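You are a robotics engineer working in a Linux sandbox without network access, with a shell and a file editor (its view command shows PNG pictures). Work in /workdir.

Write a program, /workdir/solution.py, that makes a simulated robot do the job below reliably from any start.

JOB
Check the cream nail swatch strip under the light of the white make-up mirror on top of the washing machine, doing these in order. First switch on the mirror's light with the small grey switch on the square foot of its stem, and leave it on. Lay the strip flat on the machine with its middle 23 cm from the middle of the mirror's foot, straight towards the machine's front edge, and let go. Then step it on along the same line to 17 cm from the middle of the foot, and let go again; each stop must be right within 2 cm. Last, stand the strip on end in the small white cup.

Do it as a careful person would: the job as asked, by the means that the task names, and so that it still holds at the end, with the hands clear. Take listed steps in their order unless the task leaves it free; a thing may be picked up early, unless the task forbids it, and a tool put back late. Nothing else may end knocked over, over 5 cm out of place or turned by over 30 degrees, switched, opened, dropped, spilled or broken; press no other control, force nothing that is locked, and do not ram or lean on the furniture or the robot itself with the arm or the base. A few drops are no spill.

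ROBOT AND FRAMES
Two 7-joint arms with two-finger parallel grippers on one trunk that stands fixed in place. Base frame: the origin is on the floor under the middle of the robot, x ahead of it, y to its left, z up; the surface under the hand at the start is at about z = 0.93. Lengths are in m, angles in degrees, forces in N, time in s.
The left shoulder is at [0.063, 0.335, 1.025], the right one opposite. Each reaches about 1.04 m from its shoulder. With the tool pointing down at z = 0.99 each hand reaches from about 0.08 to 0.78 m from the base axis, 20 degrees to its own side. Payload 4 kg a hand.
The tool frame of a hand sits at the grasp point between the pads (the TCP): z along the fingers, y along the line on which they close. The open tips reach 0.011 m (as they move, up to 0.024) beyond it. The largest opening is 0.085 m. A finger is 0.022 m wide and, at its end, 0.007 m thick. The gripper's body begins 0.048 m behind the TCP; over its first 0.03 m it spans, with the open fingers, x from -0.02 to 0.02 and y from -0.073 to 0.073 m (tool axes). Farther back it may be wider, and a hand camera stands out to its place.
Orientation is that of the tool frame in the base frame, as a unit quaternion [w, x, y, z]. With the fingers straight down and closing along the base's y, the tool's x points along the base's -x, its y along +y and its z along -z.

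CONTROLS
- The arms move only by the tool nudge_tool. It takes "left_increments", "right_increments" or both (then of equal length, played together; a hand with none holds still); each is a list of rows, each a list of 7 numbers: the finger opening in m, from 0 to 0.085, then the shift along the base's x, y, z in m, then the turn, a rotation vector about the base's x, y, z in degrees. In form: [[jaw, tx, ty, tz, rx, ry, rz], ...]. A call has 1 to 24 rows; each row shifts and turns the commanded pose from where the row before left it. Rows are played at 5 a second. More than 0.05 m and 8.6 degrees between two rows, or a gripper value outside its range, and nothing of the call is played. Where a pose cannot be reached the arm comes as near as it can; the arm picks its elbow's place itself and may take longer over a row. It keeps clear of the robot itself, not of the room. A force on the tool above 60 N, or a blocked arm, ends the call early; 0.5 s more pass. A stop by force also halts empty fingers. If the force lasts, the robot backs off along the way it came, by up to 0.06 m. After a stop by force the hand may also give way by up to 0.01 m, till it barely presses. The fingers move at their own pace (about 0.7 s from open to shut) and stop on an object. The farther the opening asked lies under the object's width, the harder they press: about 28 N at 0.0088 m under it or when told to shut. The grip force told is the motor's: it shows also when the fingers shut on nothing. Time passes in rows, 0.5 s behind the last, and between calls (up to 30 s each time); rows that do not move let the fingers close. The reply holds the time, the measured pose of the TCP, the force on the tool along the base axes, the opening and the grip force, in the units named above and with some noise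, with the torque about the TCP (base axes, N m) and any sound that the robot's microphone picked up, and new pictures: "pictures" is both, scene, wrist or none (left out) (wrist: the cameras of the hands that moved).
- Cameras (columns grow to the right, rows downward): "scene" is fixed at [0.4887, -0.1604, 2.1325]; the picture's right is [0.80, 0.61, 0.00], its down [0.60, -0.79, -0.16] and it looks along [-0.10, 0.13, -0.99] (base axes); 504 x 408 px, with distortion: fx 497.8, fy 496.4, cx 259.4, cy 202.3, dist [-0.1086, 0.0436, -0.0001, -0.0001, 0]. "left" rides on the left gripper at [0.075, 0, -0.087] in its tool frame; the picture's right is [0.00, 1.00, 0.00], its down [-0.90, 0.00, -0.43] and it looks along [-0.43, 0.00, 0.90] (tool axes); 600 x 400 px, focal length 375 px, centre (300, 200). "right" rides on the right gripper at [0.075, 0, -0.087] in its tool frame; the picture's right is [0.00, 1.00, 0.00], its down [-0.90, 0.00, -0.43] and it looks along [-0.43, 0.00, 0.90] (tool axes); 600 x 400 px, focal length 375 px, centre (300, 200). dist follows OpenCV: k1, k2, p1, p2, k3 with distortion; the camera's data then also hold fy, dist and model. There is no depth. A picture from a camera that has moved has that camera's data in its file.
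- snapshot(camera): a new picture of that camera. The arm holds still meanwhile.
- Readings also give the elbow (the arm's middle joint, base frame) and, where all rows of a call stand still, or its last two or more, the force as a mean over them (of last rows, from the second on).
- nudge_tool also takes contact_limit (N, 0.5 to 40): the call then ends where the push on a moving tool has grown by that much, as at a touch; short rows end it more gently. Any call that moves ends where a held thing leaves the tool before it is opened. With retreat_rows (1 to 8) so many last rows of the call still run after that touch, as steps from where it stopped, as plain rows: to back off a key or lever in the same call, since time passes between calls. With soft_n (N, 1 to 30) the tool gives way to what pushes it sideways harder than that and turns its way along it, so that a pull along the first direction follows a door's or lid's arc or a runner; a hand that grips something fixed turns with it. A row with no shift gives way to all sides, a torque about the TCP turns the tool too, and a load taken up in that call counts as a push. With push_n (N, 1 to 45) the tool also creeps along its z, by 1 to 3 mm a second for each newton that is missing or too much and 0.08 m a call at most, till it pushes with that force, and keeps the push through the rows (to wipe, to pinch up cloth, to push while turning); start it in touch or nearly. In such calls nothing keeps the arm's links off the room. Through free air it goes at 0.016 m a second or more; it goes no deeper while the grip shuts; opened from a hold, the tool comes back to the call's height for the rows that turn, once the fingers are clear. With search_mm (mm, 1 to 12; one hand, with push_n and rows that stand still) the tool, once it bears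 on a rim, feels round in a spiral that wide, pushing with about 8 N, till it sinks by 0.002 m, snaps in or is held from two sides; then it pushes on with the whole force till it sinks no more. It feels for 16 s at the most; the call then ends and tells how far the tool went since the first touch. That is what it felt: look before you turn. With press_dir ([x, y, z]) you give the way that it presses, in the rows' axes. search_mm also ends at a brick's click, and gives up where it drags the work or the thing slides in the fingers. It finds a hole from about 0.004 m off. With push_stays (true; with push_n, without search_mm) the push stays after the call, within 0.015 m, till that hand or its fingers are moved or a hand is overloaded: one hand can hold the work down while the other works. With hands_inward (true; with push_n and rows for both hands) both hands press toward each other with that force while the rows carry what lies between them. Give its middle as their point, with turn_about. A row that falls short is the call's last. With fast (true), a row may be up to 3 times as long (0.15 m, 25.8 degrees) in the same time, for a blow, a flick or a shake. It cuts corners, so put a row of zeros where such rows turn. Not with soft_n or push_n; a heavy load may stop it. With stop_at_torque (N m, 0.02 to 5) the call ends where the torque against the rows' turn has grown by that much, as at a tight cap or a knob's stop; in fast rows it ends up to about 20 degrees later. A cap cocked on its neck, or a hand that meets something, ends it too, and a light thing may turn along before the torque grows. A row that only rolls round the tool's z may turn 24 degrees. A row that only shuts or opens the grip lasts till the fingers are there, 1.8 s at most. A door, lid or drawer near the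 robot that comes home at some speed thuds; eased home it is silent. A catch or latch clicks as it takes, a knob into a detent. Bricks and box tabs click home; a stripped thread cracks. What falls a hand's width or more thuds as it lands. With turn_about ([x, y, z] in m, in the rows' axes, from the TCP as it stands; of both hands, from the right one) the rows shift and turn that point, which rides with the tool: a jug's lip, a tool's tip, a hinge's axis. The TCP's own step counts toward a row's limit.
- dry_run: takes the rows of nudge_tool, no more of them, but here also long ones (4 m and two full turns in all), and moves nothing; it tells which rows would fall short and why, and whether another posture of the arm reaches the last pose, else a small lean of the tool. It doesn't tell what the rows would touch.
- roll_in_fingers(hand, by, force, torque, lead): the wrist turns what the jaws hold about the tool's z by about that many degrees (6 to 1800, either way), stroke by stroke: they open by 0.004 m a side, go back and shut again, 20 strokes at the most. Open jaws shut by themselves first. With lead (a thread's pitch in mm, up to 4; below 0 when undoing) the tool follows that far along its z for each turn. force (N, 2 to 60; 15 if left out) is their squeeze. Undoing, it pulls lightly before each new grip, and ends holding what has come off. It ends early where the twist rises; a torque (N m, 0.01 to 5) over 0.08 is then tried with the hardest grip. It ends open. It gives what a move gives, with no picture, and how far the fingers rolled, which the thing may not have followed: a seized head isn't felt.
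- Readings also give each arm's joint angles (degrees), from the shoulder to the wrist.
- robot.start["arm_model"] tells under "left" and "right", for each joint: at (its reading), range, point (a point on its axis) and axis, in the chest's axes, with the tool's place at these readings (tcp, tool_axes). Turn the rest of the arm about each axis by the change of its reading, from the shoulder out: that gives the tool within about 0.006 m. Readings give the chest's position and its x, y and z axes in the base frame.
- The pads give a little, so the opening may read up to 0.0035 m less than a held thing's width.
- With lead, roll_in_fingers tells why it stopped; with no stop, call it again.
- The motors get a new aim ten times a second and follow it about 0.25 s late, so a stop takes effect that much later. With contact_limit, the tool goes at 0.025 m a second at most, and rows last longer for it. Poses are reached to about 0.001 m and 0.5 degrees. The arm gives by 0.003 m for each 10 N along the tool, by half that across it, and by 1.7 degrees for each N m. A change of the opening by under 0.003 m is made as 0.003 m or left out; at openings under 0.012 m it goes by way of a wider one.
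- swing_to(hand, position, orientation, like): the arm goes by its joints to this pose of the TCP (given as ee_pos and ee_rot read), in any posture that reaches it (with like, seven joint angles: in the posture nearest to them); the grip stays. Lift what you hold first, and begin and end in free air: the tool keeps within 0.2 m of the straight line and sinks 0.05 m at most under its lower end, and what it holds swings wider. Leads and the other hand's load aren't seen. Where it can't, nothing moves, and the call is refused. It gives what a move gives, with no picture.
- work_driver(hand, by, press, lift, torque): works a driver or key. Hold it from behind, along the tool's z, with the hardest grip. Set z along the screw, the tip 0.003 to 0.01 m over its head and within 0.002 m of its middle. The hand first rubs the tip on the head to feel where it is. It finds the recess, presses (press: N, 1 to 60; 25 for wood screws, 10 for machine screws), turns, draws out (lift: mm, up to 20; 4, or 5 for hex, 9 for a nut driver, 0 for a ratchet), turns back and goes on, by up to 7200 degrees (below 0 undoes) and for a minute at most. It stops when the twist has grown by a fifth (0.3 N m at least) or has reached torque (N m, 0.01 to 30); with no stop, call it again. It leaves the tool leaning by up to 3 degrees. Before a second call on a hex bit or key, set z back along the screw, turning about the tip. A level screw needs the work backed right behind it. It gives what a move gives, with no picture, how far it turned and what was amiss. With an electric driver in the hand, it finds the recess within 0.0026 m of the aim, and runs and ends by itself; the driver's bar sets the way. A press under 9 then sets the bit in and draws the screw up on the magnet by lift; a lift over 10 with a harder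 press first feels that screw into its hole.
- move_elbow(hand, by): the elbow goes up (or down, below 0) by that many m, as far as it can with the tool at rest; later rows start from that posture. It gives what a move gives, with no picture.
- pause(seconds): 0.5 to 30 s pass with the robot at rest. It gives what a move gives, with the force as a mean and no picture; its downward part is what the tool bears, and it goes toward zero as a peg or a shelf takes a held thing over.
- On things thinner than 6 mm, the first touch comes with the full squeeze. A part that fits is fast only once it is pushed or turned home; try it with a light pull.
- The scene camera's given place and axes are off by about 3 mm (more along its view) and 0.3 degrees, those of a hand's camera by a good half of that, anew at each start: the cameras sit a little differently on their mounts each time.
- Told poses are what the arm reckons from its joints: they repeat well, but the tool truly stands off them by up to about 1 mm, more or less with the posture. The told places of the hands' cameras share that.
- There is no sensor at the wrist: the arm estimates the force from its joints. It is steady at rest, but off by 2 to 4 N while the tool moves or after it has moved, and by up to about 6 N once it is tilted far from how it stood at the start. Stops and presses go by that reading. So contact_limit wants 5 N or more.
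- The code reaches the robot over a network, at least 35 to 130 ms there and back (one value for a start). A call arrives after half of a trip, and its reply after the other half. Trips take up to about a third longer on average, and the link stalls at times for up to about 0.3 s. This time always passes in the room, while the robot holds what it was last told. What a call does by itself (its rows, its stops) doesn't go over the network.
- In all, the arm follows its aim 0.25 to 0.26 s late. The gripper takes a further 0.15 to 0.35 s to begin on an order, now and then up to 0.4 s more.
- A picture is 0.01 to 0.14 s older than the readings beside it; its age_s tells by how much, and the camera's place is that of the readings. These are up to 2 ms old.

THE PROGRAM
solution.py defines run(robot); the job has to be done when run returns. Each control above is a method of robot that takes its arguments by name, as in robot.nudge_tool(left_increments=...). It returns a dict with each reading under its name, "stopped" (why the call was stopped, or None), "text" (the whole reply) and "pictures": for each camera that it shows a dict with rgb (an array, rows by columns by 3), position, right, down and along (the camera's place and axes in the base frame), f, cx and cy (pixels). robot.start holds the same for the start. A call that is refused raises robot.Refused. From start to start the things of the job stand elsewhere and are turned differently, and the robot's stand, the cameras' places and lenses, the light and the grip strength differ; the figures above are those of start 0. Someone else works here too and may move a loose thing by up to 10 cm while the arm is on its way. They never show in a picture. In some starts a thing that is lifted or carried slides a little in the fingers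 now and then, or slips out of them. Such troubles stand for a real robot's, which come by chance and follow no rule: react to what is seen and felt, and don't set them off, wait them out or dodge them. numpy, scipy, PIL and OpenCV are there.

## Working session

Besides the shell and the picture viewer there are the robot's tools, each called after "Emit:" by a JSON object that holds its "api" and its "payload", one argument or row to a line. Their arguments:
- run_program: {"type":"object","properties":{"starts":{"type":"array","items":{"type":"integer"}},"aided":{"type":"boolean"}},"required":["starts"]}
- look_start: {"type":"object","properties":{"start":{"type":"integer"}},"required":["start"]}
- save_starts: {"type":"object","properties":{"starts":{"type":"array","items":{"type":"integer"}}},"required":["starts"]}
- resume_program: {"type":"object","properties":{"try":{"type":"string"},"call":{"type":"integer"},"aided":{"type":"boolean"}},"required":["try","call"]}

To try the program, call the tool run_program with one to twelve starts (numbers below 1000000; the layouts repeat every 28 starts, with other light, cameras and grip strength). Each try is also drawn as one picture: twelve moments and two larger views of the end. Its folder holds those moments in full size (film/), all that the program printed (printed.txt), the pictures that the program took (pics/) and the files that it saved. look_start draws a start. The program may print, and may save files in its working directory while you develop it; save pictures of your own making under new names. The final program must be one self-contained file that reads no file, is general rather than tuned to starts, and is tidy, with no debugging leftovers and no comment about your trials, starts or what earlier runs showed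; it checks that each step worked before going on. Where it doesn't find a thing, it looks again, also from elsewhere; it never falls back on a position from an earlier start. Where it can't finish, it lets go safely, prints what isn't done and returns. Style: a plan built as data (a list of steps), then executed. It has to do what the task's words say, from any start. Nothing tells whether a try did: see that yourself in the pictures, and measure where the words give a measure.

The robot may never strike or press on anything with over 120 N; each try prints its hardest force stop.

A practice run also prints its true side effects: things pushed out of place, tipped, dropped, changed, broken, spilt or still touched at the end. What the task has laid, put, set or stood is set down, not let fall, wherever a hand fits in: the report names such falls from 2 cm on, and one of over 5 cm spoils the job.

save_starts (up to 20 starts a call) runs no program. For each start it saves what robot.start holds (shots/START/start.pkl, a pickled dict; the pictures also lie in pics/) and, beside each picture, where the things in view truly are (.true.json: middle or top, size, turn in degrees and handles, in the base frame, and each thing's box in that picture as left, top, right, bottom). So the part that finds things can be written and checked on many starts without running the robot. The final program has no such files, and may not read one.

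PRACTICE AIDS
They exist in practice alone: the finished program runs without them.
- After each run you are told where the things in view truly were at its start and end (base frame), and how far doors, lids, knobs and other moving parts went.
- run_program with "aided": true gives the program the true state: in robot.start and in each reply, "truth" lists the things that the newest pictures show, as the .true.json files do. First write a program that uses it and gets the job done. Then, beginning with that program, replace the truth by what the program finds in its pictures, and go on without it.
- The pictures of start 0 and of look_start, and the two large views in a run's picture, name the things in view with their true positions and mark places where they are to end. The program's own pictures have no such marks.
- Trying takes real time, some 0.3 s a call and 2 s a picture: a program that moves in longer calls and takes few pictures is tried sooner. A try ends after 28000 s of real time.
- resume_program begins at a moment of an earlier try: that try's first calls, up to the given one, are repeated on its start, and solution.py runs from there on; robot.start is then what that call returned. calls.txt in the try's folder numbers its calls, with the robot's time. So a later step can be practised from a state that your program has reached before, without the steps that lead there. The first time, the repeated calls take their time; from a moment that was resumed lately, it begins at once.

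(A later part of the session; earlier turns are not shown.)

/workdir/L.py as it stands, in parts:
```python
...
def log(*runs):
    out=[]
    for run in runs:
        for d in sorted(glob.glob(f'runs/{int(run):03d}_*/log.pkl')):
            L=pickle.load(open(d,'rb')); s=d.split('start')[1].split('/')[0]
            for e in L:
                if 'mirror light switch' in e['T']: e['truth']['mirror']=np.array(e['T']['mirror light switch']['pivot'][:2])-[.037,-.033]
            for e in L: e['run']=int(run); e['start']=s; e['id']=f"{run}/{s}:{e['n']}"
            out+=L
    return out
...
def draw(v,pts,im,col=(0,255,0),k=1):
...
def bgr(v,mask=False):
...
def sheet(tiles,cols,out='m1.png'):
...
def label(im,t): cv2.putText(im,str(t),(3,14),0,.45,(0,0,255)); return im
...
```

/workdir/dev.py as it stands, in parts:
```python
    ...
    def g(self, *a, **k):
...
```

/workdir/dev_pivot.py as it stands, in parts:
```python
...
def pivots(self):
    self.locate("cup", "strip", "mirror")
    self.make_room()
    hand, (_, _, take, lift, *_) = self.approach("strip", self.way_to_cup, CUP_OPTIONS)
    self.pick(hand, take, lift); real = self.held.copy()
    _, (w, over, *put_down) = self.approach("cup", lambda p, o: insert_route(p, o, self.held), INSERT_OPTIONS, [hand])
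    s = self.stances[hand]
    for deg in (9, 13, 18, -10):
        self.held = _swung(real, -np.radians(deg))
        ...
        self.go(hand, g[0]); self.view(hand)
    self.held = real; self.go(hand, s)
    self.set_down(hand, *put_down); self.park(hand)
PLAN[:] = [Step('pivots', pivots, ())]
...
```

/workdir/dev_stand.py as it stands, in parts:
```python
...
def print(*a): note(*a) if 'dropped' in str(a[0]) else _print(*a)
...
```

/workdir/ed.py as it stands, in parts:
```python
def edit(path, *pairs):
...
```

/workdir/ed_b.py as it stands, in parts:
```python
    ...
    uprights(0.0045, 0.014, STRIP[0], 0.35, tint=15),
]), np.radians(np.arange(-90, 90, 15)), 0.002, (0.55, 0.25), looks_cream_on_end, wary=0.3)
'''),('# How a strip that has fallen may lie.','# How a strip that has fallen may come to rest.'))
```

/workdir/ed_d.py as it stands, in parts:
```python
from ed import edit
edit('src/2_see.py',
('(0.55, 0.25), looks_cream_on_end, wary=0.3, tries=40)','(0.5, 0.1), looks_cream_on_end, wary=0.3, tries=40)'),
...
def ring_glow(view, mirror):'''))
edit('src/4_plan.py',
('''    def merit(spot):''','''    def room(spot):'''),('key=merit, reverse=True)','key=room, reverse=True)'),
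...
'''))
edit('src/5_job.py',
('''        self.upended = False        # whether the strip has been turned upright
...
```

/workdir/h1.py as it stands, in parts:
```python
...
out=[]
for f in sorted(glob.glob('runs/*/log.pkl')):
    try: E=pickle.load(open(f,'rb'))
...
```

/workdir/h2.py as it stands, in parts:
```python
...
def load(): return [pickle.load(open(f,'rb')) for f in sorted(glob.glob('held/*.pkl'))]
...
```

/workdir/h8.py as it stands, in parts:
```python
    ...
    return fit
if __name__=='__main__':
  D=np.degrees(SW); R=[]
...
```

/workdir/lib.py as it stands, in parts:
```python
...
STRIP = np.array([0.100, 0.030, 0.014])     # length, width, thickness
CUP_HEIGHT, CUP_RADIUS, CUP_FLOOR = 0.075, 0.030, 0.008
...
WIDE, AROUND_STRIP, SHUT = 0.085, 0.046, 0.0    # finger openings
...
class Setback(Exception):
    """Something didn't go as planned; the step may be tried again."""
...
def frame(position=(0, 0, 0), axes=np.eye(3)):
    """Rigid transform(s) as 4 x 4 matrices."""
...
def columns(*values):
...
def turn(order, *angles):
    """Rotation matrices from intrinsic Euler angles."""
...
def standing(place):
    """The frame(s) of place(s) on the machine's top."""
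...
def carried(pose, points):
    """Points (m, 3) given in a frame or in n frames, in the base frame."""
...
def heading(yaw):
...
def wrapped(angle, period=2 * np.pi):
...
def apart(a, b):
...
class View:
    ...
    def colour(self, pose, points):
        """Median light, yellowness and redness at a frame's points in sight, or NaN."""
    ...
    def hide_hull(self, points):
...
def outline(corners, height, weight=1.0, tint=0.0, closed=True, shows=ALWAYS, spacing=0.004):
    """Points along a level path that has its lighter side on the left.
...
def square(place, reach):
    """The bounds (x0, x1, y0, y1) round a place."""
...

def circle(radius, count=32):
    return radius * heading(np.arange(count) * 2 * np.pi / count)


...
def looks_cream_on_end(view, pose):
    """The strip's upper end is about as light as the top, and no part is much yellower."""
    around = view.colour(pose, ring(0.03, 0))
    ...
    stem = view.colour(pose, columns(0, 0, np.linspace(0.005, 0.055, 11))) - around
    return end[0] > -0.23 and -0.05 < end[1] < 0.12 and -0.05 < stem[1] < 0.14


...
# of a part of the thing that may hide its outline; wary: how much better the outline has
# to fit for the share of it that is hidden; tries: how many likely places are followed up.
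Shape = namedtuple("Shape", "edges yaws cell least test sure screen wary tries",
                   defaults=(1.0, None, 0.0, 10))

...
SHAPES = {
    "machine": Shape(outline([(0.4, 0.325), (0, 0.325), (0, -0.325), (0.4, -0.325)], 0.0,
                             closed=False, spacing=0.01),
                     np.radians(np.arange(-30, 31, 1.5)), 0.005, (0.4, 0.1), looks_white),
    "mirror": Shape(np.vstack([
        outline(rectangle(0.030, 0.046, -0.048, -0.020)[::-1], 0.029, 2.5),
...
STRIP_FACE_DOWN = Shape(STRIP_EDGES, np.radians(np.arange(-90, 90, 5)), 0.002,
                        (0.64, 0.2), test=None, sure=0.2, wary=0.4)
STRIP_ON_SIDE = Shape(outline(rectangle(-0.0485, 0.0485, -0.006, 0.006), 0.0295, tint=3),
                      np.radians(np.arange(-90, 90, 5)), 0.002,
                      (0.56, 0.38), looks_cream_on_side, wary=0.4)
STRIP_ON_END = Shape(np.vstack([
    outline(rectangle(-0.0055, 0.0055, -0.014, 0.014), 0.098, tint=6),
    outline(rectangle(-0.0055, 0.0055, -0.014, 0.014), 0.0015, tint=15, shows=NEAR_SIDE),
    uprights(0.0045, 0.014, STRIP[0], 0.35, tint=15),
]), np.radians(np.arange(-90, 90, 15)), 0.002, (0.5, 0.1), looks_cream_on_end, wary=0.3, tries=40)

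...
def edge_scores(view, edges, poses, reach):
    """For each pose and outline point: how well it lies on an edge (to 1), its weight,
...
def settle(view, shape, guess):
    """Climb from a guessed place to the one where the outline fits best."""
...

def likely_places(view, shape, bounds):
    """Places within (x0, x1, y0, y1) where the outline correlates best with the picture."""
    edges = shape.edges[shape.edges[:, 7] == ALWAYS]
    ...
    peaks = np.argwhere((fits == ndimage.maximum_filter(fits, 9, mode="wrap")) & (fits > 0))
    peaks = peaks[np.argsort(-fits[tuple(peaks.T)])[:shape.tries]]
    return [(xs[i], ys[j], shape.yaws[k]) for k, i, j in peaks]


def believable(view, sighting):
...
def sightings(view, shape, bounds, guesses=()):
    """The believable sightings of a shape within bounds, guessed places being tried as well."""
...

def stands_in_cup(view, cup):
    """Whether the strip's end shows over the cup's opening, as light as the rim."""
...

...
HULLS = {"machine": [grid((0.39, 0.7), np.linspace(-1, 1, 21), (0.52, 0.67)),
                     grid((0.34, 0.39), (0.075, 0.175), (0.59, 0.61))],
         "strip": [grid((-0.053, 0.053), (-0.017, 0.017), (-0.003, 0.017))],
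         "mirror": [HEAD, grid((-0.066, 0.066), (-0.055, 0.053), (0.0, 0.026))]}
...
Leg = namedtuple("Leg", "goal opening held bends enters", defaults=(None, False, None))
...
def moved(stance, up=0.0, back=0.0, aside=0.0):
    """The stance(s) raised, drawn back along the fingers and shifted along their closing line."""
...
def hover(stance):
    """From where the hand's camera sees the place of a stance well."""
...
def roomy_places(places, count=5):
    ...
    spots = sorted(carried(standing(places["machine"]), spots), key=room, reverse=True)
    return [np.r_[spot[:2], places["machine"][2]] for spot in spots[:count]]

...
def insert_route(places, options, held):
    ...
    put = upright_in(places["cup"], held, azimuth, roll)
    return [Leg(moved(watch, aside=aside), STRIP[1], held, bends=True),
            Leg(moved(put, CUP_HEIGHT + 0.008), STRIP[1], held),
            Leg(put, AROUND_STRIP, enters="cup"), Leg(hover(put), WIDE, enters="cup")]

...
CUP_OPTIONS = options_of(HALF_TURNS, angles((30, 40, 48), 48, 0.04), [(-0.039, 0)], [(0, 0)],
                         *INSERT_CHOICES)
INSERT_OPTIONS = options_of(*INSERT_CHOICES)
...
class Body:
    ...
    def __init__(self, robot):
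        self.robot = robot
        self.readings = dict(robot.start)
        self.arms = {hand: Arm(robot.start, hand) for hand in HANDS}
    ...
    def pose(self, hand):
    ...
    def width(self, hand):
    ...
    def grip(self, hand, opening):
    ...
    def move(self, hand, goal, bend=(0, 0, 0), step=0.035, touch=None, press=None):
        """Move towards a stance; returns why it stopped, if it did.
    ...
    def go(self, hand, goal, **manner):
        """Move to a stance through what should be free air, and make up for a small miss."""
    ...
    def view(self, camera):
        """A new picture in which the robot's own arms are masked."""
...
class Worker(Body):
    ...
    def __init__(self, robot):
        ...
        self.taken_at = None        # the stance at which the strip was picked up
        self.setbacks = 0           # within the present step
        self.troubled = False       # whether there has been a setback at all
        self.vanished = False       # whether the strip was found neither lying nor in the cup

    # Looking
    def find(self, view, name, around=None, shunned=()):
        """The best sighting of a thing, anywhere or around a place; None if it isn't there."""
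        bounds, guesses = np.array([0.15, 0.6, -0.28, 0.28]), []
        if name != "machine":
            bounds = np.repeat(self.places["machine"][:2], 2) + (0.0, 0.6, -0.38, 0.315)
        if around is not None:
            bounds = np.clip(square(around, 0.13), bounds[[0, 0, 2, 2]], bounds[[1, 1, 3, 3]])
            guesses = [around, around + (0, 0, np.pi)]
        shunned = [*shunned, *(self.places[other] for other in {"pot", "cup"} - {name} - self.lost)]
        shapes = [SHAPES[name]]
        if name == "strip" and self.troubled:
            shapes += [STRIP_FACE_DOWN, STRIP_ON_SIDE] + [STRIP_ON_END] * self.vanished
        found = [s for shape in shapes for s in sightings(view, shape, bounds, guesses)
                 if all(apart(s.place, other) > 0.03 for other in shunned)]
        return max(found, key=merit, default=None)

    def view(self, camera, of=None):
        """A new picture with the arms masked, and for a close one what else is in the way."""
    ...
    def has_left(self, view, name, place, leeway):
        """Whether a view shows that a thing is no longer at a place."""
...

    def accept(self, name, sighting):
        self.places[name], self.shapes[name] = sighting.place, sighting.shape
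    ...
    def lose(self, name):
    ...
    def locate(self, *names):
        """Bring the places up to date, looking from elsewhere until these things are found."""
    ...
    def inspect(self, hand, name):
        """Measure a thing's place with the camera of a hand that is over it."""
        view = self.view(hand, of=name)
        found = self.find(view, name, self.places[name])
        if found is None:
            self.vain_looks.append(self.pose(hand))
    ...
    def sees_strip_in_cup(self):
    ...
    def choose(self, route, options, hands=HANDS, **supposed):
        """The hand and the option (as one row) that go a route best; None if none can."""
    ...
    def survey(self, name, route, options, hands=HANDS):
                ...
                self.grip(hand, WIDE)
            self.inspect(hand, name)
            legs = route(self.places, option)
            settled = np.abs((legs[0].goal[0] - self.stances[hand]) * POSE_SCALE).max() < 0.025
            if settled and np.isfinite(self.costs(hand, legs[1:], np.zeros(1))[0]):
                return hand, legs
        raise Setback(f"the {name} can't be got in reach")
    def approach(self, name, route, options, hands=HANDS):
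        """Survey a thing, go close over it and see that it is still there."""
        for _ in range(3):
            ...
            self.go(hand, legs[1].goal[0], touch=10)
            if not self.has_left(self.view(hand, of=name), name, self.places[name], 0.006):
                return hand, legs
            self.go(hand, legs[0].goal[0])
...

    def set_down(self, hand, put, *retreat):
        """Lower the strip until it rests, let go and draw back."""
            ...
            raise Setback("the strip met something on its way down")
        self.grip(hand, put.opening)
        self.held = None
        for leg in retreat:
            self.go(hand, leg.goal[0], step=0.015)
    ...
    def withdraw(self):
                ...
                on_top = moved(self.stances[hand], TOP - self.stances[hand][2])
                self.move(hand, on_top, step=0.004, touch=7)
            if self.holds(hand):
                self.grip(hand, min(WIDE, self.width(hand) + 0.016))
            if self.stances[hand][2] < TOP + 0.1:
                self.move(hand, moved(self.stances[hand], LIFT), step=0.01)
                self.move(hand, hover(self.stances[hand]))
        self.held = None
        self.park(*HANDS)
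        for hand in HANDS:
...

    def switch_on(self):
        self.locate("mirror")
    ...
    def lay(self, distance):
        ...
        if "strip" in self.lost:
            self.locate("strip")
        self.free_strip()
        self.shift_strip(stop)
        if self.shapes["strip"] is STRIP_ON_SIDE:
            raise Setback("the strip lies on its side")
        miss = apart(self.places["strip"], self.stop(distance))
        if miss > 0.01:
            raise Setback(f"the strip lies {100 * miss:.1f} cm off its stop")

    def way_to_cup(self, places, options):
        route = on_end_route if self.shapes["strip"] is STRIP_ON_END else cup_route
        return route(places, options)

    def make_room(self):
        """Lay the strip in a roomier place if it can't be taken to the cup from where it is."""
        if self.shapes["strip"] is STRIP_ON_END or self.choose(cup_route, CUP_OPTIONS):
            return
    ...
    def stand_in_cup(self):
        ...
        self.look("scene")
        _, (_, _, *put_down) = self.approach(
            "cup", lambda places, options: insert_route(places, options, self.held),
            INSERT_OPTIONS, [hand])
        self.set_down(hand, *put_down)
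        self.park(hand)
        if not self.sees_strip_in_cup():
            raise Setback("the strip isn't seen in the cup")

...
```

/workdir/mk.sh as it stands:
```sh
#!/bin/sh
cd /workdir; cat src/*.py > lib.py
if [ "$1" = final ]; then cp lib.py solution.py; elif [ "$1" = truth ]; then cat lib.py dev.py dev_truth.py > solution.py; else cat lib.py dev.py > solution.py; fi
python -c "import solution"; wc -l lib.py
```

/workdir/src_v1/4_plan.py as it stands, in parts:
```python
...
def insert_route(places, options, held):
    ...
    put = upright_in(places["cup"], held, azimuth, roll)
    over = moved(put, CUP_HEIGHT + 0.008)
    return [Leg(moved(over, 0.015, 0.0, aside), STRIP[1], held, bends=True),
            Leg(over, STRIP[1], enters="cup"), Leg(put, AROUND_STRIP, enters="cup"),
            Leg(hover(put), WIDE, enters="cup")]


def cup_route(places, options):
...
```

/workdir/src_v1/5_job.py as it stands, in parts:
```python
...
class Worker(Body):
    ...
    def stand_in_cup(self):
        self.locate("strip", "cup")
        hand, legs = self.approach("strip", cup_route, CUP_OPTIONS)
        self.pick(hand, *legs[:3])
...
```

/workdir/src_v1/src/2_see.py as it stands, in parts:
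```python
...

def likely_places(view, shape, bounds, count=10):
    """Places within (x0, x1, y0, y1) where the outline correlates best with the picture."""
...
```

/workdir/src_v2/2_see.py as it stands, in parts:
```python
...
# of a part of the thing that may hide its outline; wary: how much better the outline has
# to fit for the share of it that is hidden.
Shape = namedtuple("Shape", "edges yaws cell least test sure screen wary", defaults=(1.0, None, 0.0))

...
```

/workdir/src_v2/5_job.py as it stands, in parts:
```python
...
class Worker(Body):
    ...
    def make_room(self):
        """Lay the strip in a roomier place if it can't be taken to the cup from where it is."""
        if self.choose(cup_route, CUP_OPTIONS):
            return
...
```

View /workdir/m1.png

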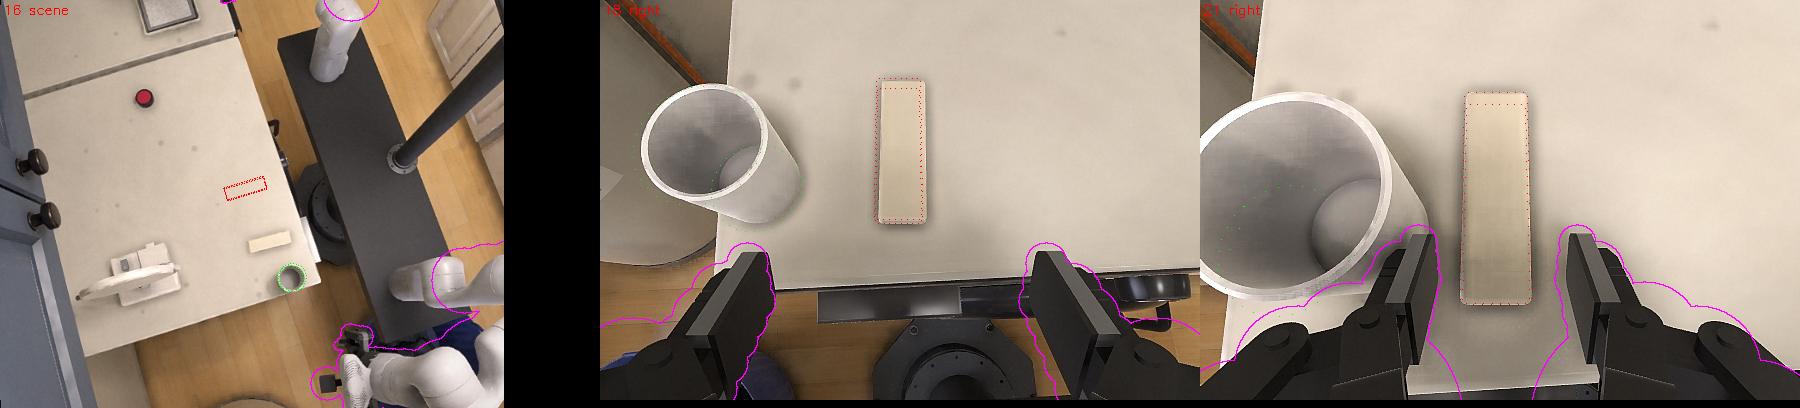

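```bash
cd /workdir; export OMP_NUM_THREADS=1; grep -E "look |Setback|incup|sees" runs/036_start14016/dev.txt | sed -n 4,60p | sed 's/machine.*| strip/strip/' | cut -c1-130; cat > s19.py <<'EOF'
import L,cv2,numpy as np,sys,pickle
from lib import *
A=pickle.load(open(f'runs/{sys.argv[1]}/log.pkl','rb')); tiles=[]; T=None
for e in A:
    T=e['T'].get('nail swatch',T)
    if str(e['n']) not in sys.argv[2:]: continue
    v=L.view(e)
    for pts in HULLS['mirror']: v.hide_hull(carried(standing(e['places']['mirror']),pts))
    t=np.r_[T['centre'][:2],np.radians(T['yaw']+90)]; r=settle(v,STRIP_ON_END,t); g=e['places']['strip']
    print(e['n'],e['camera'],'guess err',(1000*(g-t)[:2]).round(),round(np.degrees(wrapped(g[2]-t[2],np.pi))),f"fit {r.fit:.2f} weak {r.weakest:.2f} seen {r.seen:.2f}",looks_cream_on_end(v,standing(r.place)),believable(v,r))
    im=L.bgr(v,True); L.draw(v,carried(standing(t),STRIP_ON_END.edges[:,:3]),im); tiles.append(L.label(im,e['n']))
L.sheet(tiles,3)
EOF
python s19.py 036_start14016 70 86 123 126 135 140
```

```text
  -> look 0.5s ('strip [0.558 0.087] 0.4 e[-0.8  1.7]', set())
  -> look 0.6s ('strip [0.558 0.087] 0.4 e[-0.8  1.7]', set())
  -> look 0.4s ('strip [0.558 0.086] 0.6 e[-1.1  1.5]', {'strip'})
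Setback while trying to stand the strip on end in the cup: dropped
  -> look 1.9s ('strip [0.558 0.086] 0.6 e[-160.1 -168.5]', {'strip'})
  -> look 1.8s ('strip [0.558 0.086] 0.6 e[-160.1 -168.5]', {'strip'})
  -> look 1.5s ('strip [0.558 0.086] 0.6 e[-160.1 -168.5]', {'strip'})
  -> look 1.5s ('strip [ 0.445 -0.376] 181.2 e[-273.2 -631.4]', set())
Setback while trying to stand the strip on end in the cup: the strip isn't where it was expected
  -> look 1.8s ('strip [ 0.445 -0.376] 181.2 e[-273.2 -631.4]', {'strip'})
  -> look 1.7s ('strip [ 0.445 -0.376] 181.2 e[-273.2 -631.4]', {'strip'})
  -> look 1.5s ('strip [ 0.445 -0.376] 181.2 e[-273.2 -631.4]', {'strip'})
  -> look 1.5s ('strip [ 0.445 -0.376] 181.2 e[-273.2 -631.4]', {'strip'})
  -> look 1.3s ('strip [0.738 0.279] -141.5 e[19.8 23.6]', set())
Setback while trying to stand the strip on end in the cup: the strip isn't where it was expected
  -> look 1.6s ('strip [0.738 0.279] -141.5 e[19.8 23.6]', {'strip'})
  -> look 1.7s ('strip [0.738 0.279] -141.5 e[19.8 23.6]', {'strip'})
  -> look 1.4s ('strip [0.738 0.279] -141.5 e[19.8 23.6]', {'strip'})
  -> look 1.5s ('strip [0.738 0.279] -141.5 e[19.8 23.6]', {'strip'})
  -> look 1.4s ('strip [0.738 0.279] -141.5 e[19.8 23.6]', {'strip'})
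  -> look 1.5s ('strip [0.738 0.279] -141.5 e[19.8 23.6]', {'strip'})
  -> look 1.5s ('strip [0.738 0.279] -141.5 e[19.8 23.6]', {'strip'})
  -> look 1.4s ('strip [0.738 0.279] -141.5 e[19.8 23.6]', {'strip'})
  -> sees_strip_in_cup 0.8s False
  -> look 2.1s ('strip [0.708 0.246] -68.9 e[-9.5 -8.7]', set())
Setback while trying to stand the strip on end in the cup: the strip isn't where it was expected
  -> look 2.1s ('strip [0.708 0.246] -68.9 e[-9.5 -8.7]', {'strip'})
  -> look 2.1s ('strip [0.708 0.246] -68.9 e[-9.5 -8.7]', {'strip'})
  -> look 1.7s ('strip [0.708 0.246] -68.9 e[-9.5 -8.7]', {'strip'})
  -> look 1.7s ('strip [ 0.353 -0.189] -8.7 e[-364.7 -444.2]', set())
Setback while trying to stand the strip on end in the cup: the strip isn't where it was expected
  -> look 2.0s ('strip [ 0.353 -0.189] -8.7 e[-364.7 -444.2]', {'strip'})
  -> look 2.1s ('strip [ 0.353 -0.189] -8.7 e[-364.7 -444.2]', {'strip'})
  -> look 1.7s ('strip [ 0.353 -0.189] -8.7 e[-364.7 -444.2]', {'strip'})
  -> look 1.8s ('strip [ 0.388 -0.319] -73.6 e[-330.3 -573.9]', set())
Setback while trying to stand the strip on end in the cup: there is no way to the strip
  -> look 2.1s ('strip [ 0.388 -0.319] -73.6 e[-330.3 -573.9]', {'strip'})
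  -> look 2.1s ('strip [ 0.388 -0.319] -73.6 e[-330.3 -573.9]', {'strip'})
  -> look 1.8s ('strip [ 0.388 -0.319] -73.6 e[-330.3 -573.9]', {'strip'})
  -> look 1.8s ('strip [ 0.413 -0.341] 74.2 e[-305.4 -596.2]', set())
Setback while trying to stand the strip on end in the cup: the strip isn't where it was expected
  -> look 2.1s ('strip [ 0.413 -0.341] 74.2 e[-305.4 -596.2]', {'strip'})
  -> look 2.0s ('strip [ 0.413 -0.341] 74.2 e[-305.4 -596.2]', {'strip'})
  -> look 1.8s ('strip [ 0.413 -0.341] 74.2 e[-305.4 -596.2]', {'strip'})
  -> look 1.9s ('strip [ 0.355 -0.246] 0.0 e[-362.6 -500.9]', set())
Setback while trying to stand the strip on end in the cup: there is no way to the strip
  -> look 2.2s ('strip [ 0.355 -0.246] 0.0 e[-362.6 -500.9]', {'strip'})
  -> look 2.1s ('strip [0.825 0.261] 12.3 e[106.7   6.3]', set())
Setback while trying to stand the strip on end in the cup: there is no way to the strip
  -> look 2.1s ('strip [0.825 0.261] 12.3 e[106.7   6.3]', {'strip'})
  -> look 2.1s ('strip [0.825 0.261] 12.3 e[106.7   6.3]', {'strip'})
  -> look 1.8s ('strip [0.825 0.261] 12.3 e[106.7   6.3]', {'strip'})
  -> look 1.8s ('strip [ 0.433 -0.318] -84.7 e[-285.3 -573.4]', set())
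Setback while trying to stand the strip on end in the cup: the strip isn't where it was expected
  -> look 2.1s ('strip [ 0.433 -0.318] -84.7 e[-285.3 -573.4]', {'strip'})
  -> look 2.1s ('strip [0.842 0.088] -97.0 e[ 124.3 -167.5]', set())
Setback while trying to stand the strip on end in the cup: there is no way to the strip
70 right guess err [-160. -169.] 34 fit 0.00 weak 0.00 seen 0.00 False False
86 left guess err [20. 24.] 71 fit 0.82 weak 0.73 seen 1.00 True True
123 scene guess err [20. 24.] 71 fit 0.70 weak 0.25 seen 1.00 True True
126 left guess err [-10.  -9.] -36 fit 0.70 weak 0.42 seen 0.61 False False
135 right guess err [-10.  -9.] -36 fit 0.00 weak 0.00 seen 0.00 False False
140 left guess err [-365. -444.] 24 fit 0.00 weak 0.00 seen 0.00 False False
```

View /workdir/m1.png

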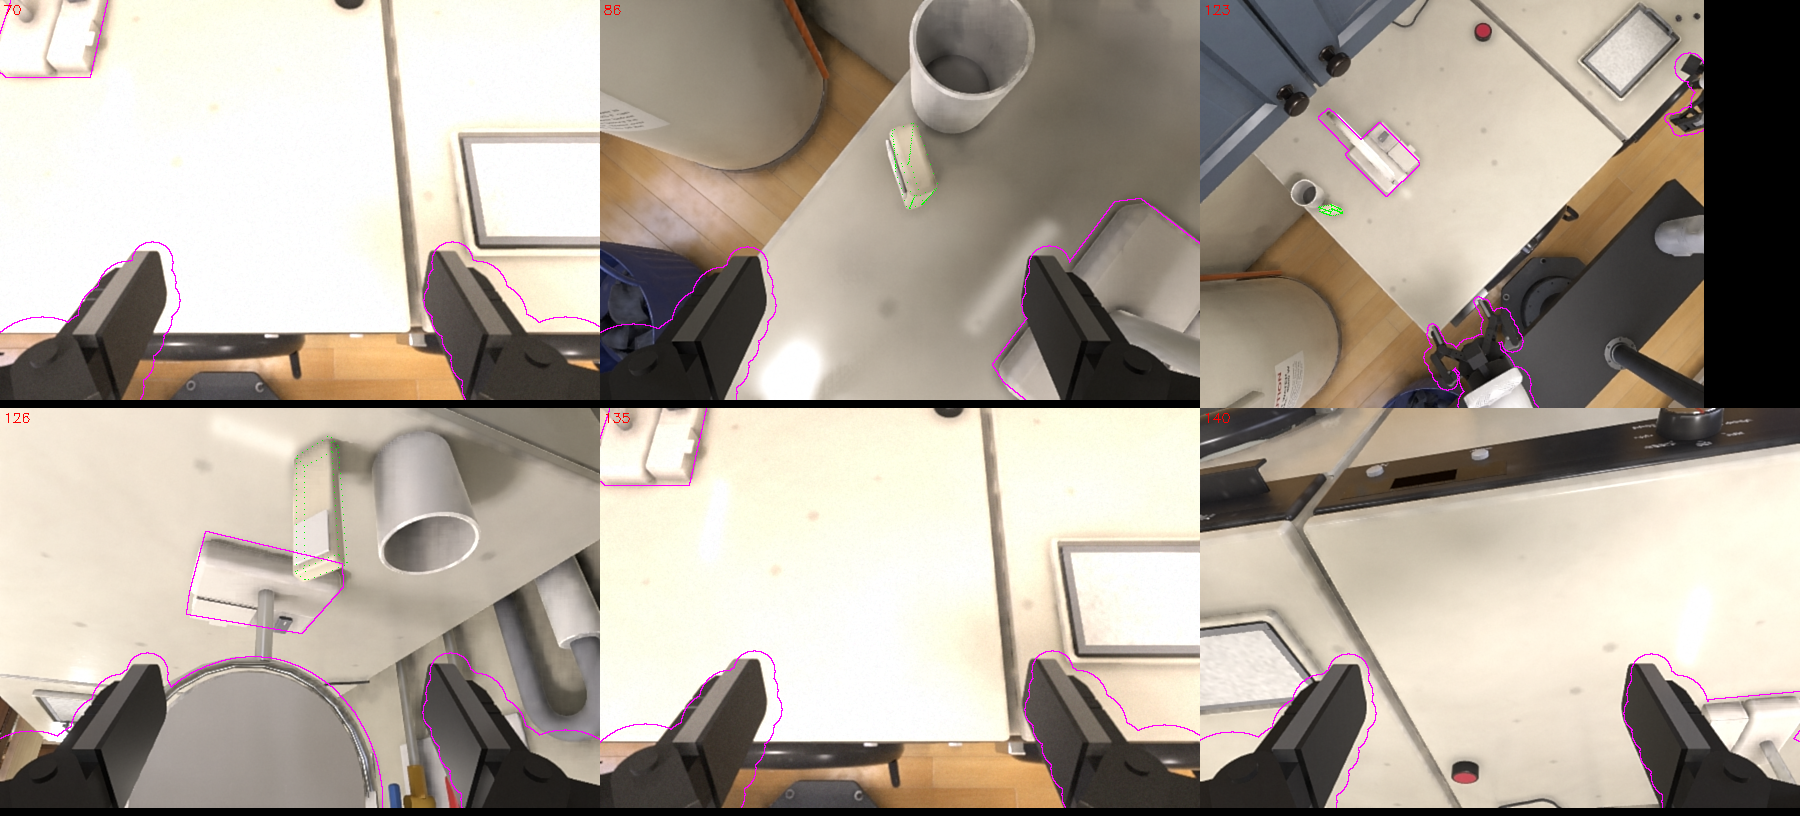

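```bash
cd /workdir; python - <<'EOF'
from ed import edit
edit('src/2_see.py',
('''    """The strip's upper end is about as light as the top, and no part is much yellower."""''',
 '''    """What shows of a standing strip is neither much darker than the top nor much unlike in colour."""'''),
("    return end[0] > -0.23 and -0.05 < end[1] < 0.12 and -0.05 < stem[1] < 0.14",
 "    return -0.05 < stem[1] < 0.14 and (np.isnan(end[0]) or (end[0] > -0.23 and -0.05 < end[1] < 0.12))"),
('''# to fit for the share of it that is hidden; tries: how many likely places are followed up.
Shape = namedtuple("Shape", "edges yaws cell least test sure screen wary tries",
                   defaults=(1.0, None, 0.0, 10))''','''# to fit for the share of it that is hidden.
Shape = namedtuple("Shape", "edges yaws cell least test sure screen wary", defaults=(1.0, None, 0.0))'''),
("looks_cream_on_end, wary=0.3, tries=40)","looks_cream_on_end, wary=0.3)"),
("def likely_places(view, shape, bounds):","def likely_places(view, shape, bounds, count=10):"),
("[:shape.tries]]","[:count]]"),
('''def stands_in_cup(view, cup):''','''def hangs_true(view, tool, held, width):
    """Whether the lower end of a strip pinched so wide shows where it should against the cup's inside."""
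    poses = tool @ frame(axes=turn("Y", np.radians(np.arange(-5, 6)))) @ held
    corners, height = [(0.049, -0.4 * width), (0.049, 0.4 * width)], STRIP[1:].sum() - width - 0.0015
    ends = [outline(corners, height, tint=tint, closed=False, spacing=0.002) for tint in (0, 6)]
    return max(np.abs(edge_scores(view, end, poses, 0.0015)[0].mean(1)).max() for end in ends) > 0.45


def stands_in_cup(view, cup):'''))
edit('src/4_plan.py',
('''    return [Leg(moved(watch, aside=aside), STRIP[1], held, bends=True),
            Leg(moved(put, CUP_HEIGHT + 0.008), STRIP[1], held),
''','''    over = moved(put, CUP_HEIGHT + 0.008)
    # From just short of the cup the camera sees the strip's lower end against the cup's inside.
    short = over - columns(*(0.026 * heading(azimuth)).T, 0, 0, 0, 0)
    return [Leg(moved(watch, aside=aside), STRIP[1], held, bends=True),
            Leg(short, STRIP[1], held), Leg(over, STRIP[1], held),
'''))
edit('src/5_job.py',
('''        self.vanished = False       # whether the strip was found neither lying nor in the cup
''',''),
('''        self.setbacks = 0  ''','''        self.stood_at = None        # where the strip left the fingers, if it was upright then
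        self.setbacks = 0  '''),
('''        bounds, guesses = np.array([0.15, 0.6, -0.28, 0.28]), []
        if name != "machine":
            bounds = np.repeat(self.places["machine"][:2], 2) + (0.0, 0.6, -0.38, 0.315)
        if around is not None:
            bounds = np.clip(square(around, 0.13), bounds[[0, 0, 2, 2]], bounds[[1, 1, 3, 3]])
            guesses = [around, around + (0, 0, np.pi)]
        shunned = [*shunned, *(self.places[other] for other in {"pot", "cup"} - {name} - self.lost)]
        shapes = [SHAPES[name]]
        if name == "strip" and self.troubled:
            shapes += [STRIP_FACE_DOWN, STRIP_ON_SIDE] + [STRIP_ON_END] * self.vanished
        found = [s for shape in shapes for s in sightings(view, shape, bounds, guesses)
                 if all(apart(s.place, other) > 0.03 for other in shunned)]
        return max(found, key=merit, default=None)
''','''        bounds, guesses = np.array([0.15, 0.6, -0.28, 0.28]), []
        if name != "machine":
            bounds = np.repeat(self.places["machine"][:2], 2) + (0.0, 0.6, -0.38, 0.315)
        if around is not None:
            bounds, guesses = narrowed(bounds, around, 0.13), [around, around + (0, 0, np.pi)]
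        found = sightings(view, SHAPES[name], bounds, guesses)
        if name == "strip" and self.troubled:
            for shape in (STRIP_FACE_DOWN, STRIP_ON_SIDE):
                found += sightings(view, shape, bounds, guesses)
            if self.stood_at is not None:
                found += sightings(view, STRIP_ON_END, narrowed(bounds, self.stood_at, 0.08), guesses)
        shunned = [*shunned, *(self.places[other] for other in {"pot", "cup"} - {name} - self.lost)]
        found = [s for s in found if all(apart(s.place, other) > 0.03 for other in shunned)]
        return max(found, key=merit, default=None)
'''),
('''    def accept(self, name, sighting):''','''    def cup_is_elsewhere(self, view):
        """Whether a close view shows the cup off its place, which is then brought up to date."""
        found = None if "cup" in self.lost else self.find(view, "cup", self.places["cup"])
        if found is None or apart(found.place, self.places["cup"]) < 0.015:
            return False
        self.lose("cup")
        self.accept("cup", found)
        return True

    def accept(self, name, sighting):'''),
('''            self.inspect(hand, name)
            legs = route(self.places, option)
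''','''            self.inspect(hand, name)
            if (self.shapes[name] is STRIP_ON_END) != (route is on_end_route):
                raise Setback("the strip hasn't come to rest the way it seemed")
            legs = route(self.places, option)
'''),
('''        """Survey a thing, go close over it and see that it is still there."""''',
 '''        """Survey a thing, go close over it and see that neither it nor the cup has been moved."""'''),
('''            if not self.has_left(self.view(hand, of=name), name, self.places[name], 0.006):
''','''            view = self.view(hand, of=name)
            if not (self.has_left(view, name, self.places[name], 0.006) or self.cup_is_elsewhere(view)):
'''),
('''    def set_down(self, hand, put, *retreat):''','''    def part_with_strip(self, hand):
        pose, self.held = self.pose(hand) @ self.held, None
        self.stood_at = pose[:3, 3] if abs(pose[2, 0]) > 0.7 else None

    def set_down(self, hand, put, *retreat):'''),
('''        self.grip(hand, put.opening)
        self.held = None
''','''        self.grip(hand, put.opening)
        self.part_with_strip(hand)
'''),
('''                self.move(hand, on_top, step=0.004, touch=7)
''','''                self.move(hand, on_top, step=0.004, touch=7)
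            if self.openings[hand] == SHUT and self.held is not None:
                self.part_with_strip(hand)
'''),
('''                self.move(hand, hover(self.stances[hand]))
        self.held = None
''','''                self.move(hand, hover(self.stances[hand]))
'''),
('''    def way_to_cup(self, places, options):
        route = on_end_route if self.shapes["strip"] is STRIP_ON_END else cup_route
        return route(places, options)

''',''),
('''        if self.shapes["strip"] is STRIP_ON_END or self.choose(cup_route, CUP_OPTIONS):''','''        if self.choose(cup_route, CUP_OPTIONS):'''),
('''            try:
                self.locate("strip")
            except Setback:
                if self.sees_strip_in_cup():
                    return
                self.vanished = True
                self.locate("strip")
        self.make_room()
        hand, (_, _, take, lift, *_) = self.approach("strip", self.way_to_cup, CUP_OPTIONS)
''','''            if self.troubled and self.sees_strip_in_cup():
                return
            self.locate("strip")
        route = on_end_route if self.shapes["strip"] is STRIP_ON_END else cup_route
        if route is cup_route:
            self.make_room()
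        hand, (_, _, take, lift, *_) = self.approach("strip", route, CUP_OPTIONS)
'''),
('''        _, (_, _, *put_down) = self.approach(''','''        _, (_, _, over, *put_down) = self.approach('''),
('''            INSERT_OPTIONS, [hand])
''','''            INSERT_OPTIONS, [hand])
        if not hangs_true(self.view(hand), self.pose(hand), lift.held[0], self.width(hand)):
            raise Setback("the strip has swung in the fingers")
        self.go(hand, over.goal[0], step=0.01)
'''))
edit('src/2_see.py',('''def circle(radius, count=32):''','''def narrowed(bounds, place, reach):
    return np.clip(square(place, reach), bounds[[0, 0, 2, 2]], bounds[[1, 1, 3, 3]])


def circle(radius, count=32):'''))
EOF
./mk.sh; cp final_v5.py solution.py; awk 'length>106' lib.py; sed -n '/    def withdraw/,/# The steps/p' src/5_job.py; sed -n '/    def stand_in_cup/,/^Step/p' src/5_job.py
```

```text
1341 lib.py
    def withdraw(self):
        """Put back what is held, let go and park the arms."""
        self.troubled = True
        for hand in HANDS:
            if self.holds(hand) and self.held is not None:
                way_back = Leg(moved(self.taken_at, LIFT)[None], STRIP[1], self.held[None], bends=True)
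                with contextlib.suppress(Setback):
                    self.travel(hand, way_back)
                on_top = moved(self.stances[hand], TOP - self.stances[hand][2])
                self.move(hand, on_top, step=0.004, touch=7)
            if self.openings[hand] == SHUT and self.held is not None:
                self.part_with_strip(hand)
            if self.holds(hand):
                self.grip(hand, min(WIDE, self.width(hand) + 0.016))
            if self.stances[hand][2] < TOP + 0.1:
                self.move(hand, moved(self.stances[hand], LIFT), step=0.01)
                self.move(hand, hover(self.stances[hand]))
        self.park(*HANDS)
        for hand in HANDS:
            self.grip(hand, WIDE)

    # The steps
    def stand_in_cup(self):
        self.locate("cup")
        if "strip" in self.lost:
            if self.troubled and self.sees_strip_in_cup():
                return
            self.locate("strip")
        route = on_end_route if self.shapes["strip"] is STRIP_ON_END else cup_route
        if route is cup_route:
            self.make_room()
        hand, (_, _, take, lift, *_) = self.approach("strip", route, CUP_OPTIONS)
        self.pick(hand, take, lift)
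        self.look("scene")
        _, (_, _, over, *put_down) = self.approach(
            "cup", lambda places, options: insert_route(places, options, self.held),
            INSERT_OPTIONS, [hand])
        if not hangs_true(self.view(hand), self.pose(hand), lift.held[0], self.width(hand)):
            raise Setback("the strip has swung in the fingers")
        self.go(hand, over.goal[0], step=0.01)
        self.set_down(hand, *put_down)
        self.park(hand)
        if not self.sees_strip_in_cup():
            raise Setback("the strip isn't seen in the cup")


Step = namedtuple("Step", "words action arguments")
```

```bash
cd /workdir; export OMP_NUM_THREADS=1; python - <<'EOF'
from ed import edit
edit('src/2_see.py',('''def hangs_true(view, tool, held, width):
    """Whether the lower end of a strip pinched so wide shows where it should against the cup's inside."""
    poses = tool @ frame(axes=turn("Y", np.radians(np.arange(-5, 6)))) @ held
    corners, height = [(0.049, -0.4 * width), (0.049, 0.4 * width)], STRIP[1:].sum() - width - 0.0015
    ends = [outline(corners, height, tint=tint, closed=False, spacing=0.002) for tint in (0, 6)]
    return max(np.abs(edge_scores(view, end, poses, 0.0015)[0].mean(1)).max() for end in ends) > 0.45
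''','''def hangs_true(view, tool, held):
    """Whether the held strip's lower end shows where it should against the cup's inside."""
    poses = tool @ frame(axes=turn("Y", np.radians(np.arange(-5, 6)))) @ held
    ends = [outline([(0.049, -0.012), (0.049, 0.012)], 0.0125, tint=tint, closed=False) for tint in (0, 6)]
    return max(np.abs(edge_scores(view, end, poses, 0.0015)[0].mean(1)).max() for end in ends) > 0.45
'''))
edit('src/5_job.py',('''        if not hangs_true(self.view(hand), self.pose(hand), lift.held[0], self.width(hand)):
''','''        by_its_sides = self.width(hand) > STRIP[1:].mean()
        if by_its_sides and not hangs_true(self.view(hand), self.pose(hand), self.held):
'''),('''        self.grip(hand, put.opening)
        self.part_with_strip(hand)
''','''        self.part_with_strip(hand)
        self.grip(hand, put.opening)
'''))
edit('dev_pivot.py',('self.approach("strip", self.way_to_cup, CUP_OPTIONS)','self.approach("strip", cup_route, CUP_OPTIONS)'),
('(w, over, *put_down)','(w, short, over, *put_down)'),
("    for deg in (9, 13, 18, -10):","    for deg in (7, 11, 18, 26):"),
("CUP_HEIGHT + 0.008)\n","CUP_HEIGHT + 0.008); g[:, :2] -= .026 * heading(s[3])\n"),
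("self.go(hand, s)\n","self.go(hand, s); self.go(hand, over.goal[0])\n"))
EOF
./mk.sh; awk 'length>106' lib.py; cat > h10.py <<'EOF'
"""false alarms of the moved-cup check in all logged close looks"""
import L,pickle,glob,sys,multiprocessing as mp
from lib import *
def job(f):
    out=[]
    for e in pickle.load(open(f,'rb')):
        if not isinstance(e,dict) or e['camera']=='scene' or 'stack' not in e or 'approach' not in e['stack'] or 'survey' in e['stack'] or 'locate' in e['stack'] or 'cup' not in e['places']: continue
        v=L.view(e); P=e['places']; h=e['camera']; r=e['readings']; w,x,y,z=r[h+'_ee_rot']
        if e['held'] is not None: v.hide_hull(carried(frame(r[h+'_ee_pos'],Rotation.from_quat([x,y,z,w]).as_matrix())@e['held'],*HULLS['strip']))
        if 'switch_on' not in e['stack']:
            for pts in HULLS['mirror']: v.hide_hull(carried(standing(P['mirror']),pts))
        b=narrowed(np.repeat(P['machine'][:2],2)+(0,.6,-.38,.315),P['cup'],.13)
        s=max(sightings(v,SHAPES['cup'],b,[P['cup']]),key=merit,default=None)
        out.append((f[5:-8]+f":{e['n']}",None if s is None else (apart(s.place,P['cup']),s.fit,s.weakest,s.seen,apart(s.place,e['truth']['cup']) if 'cup' in e['truth'] else -1)))
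    return out
if __name__=='__main__':
    with mp.Pool(2,maxtasksperchild=4) as p: R=sum(p.map(job,[f for f in sorted(glob.glob('runs/*/log.pkl')) if int(f[5:8])>=9],1),[])
    print(len(R),sum(r[1] is not None for r in R))
    for i,r in R:
        if r and r[0]>.008: print(i,np.round(r,3))
EOF
time python h10.py;  cat lib.py dev.py dev_pivot.py > solution.py; python -c "import solution"
```

```text
1341 lib.py
    ends = [outline([(0.049, -0.012), (0.049, 0.012)], 0.0125, tint=tint, closed=False) for tint in (0, 6)]
632 78
015_start8:185 [0.014 0.713 0.534 0.75  0.005]
033_start14012:122 [0.009 0.839 0.778 0.906 0.003]
037_start1424:21 [0.04  0.857 0.823 0.781 0.002]
real	0m14.013s
user	0m24.218s
sys	0m1.905s
```

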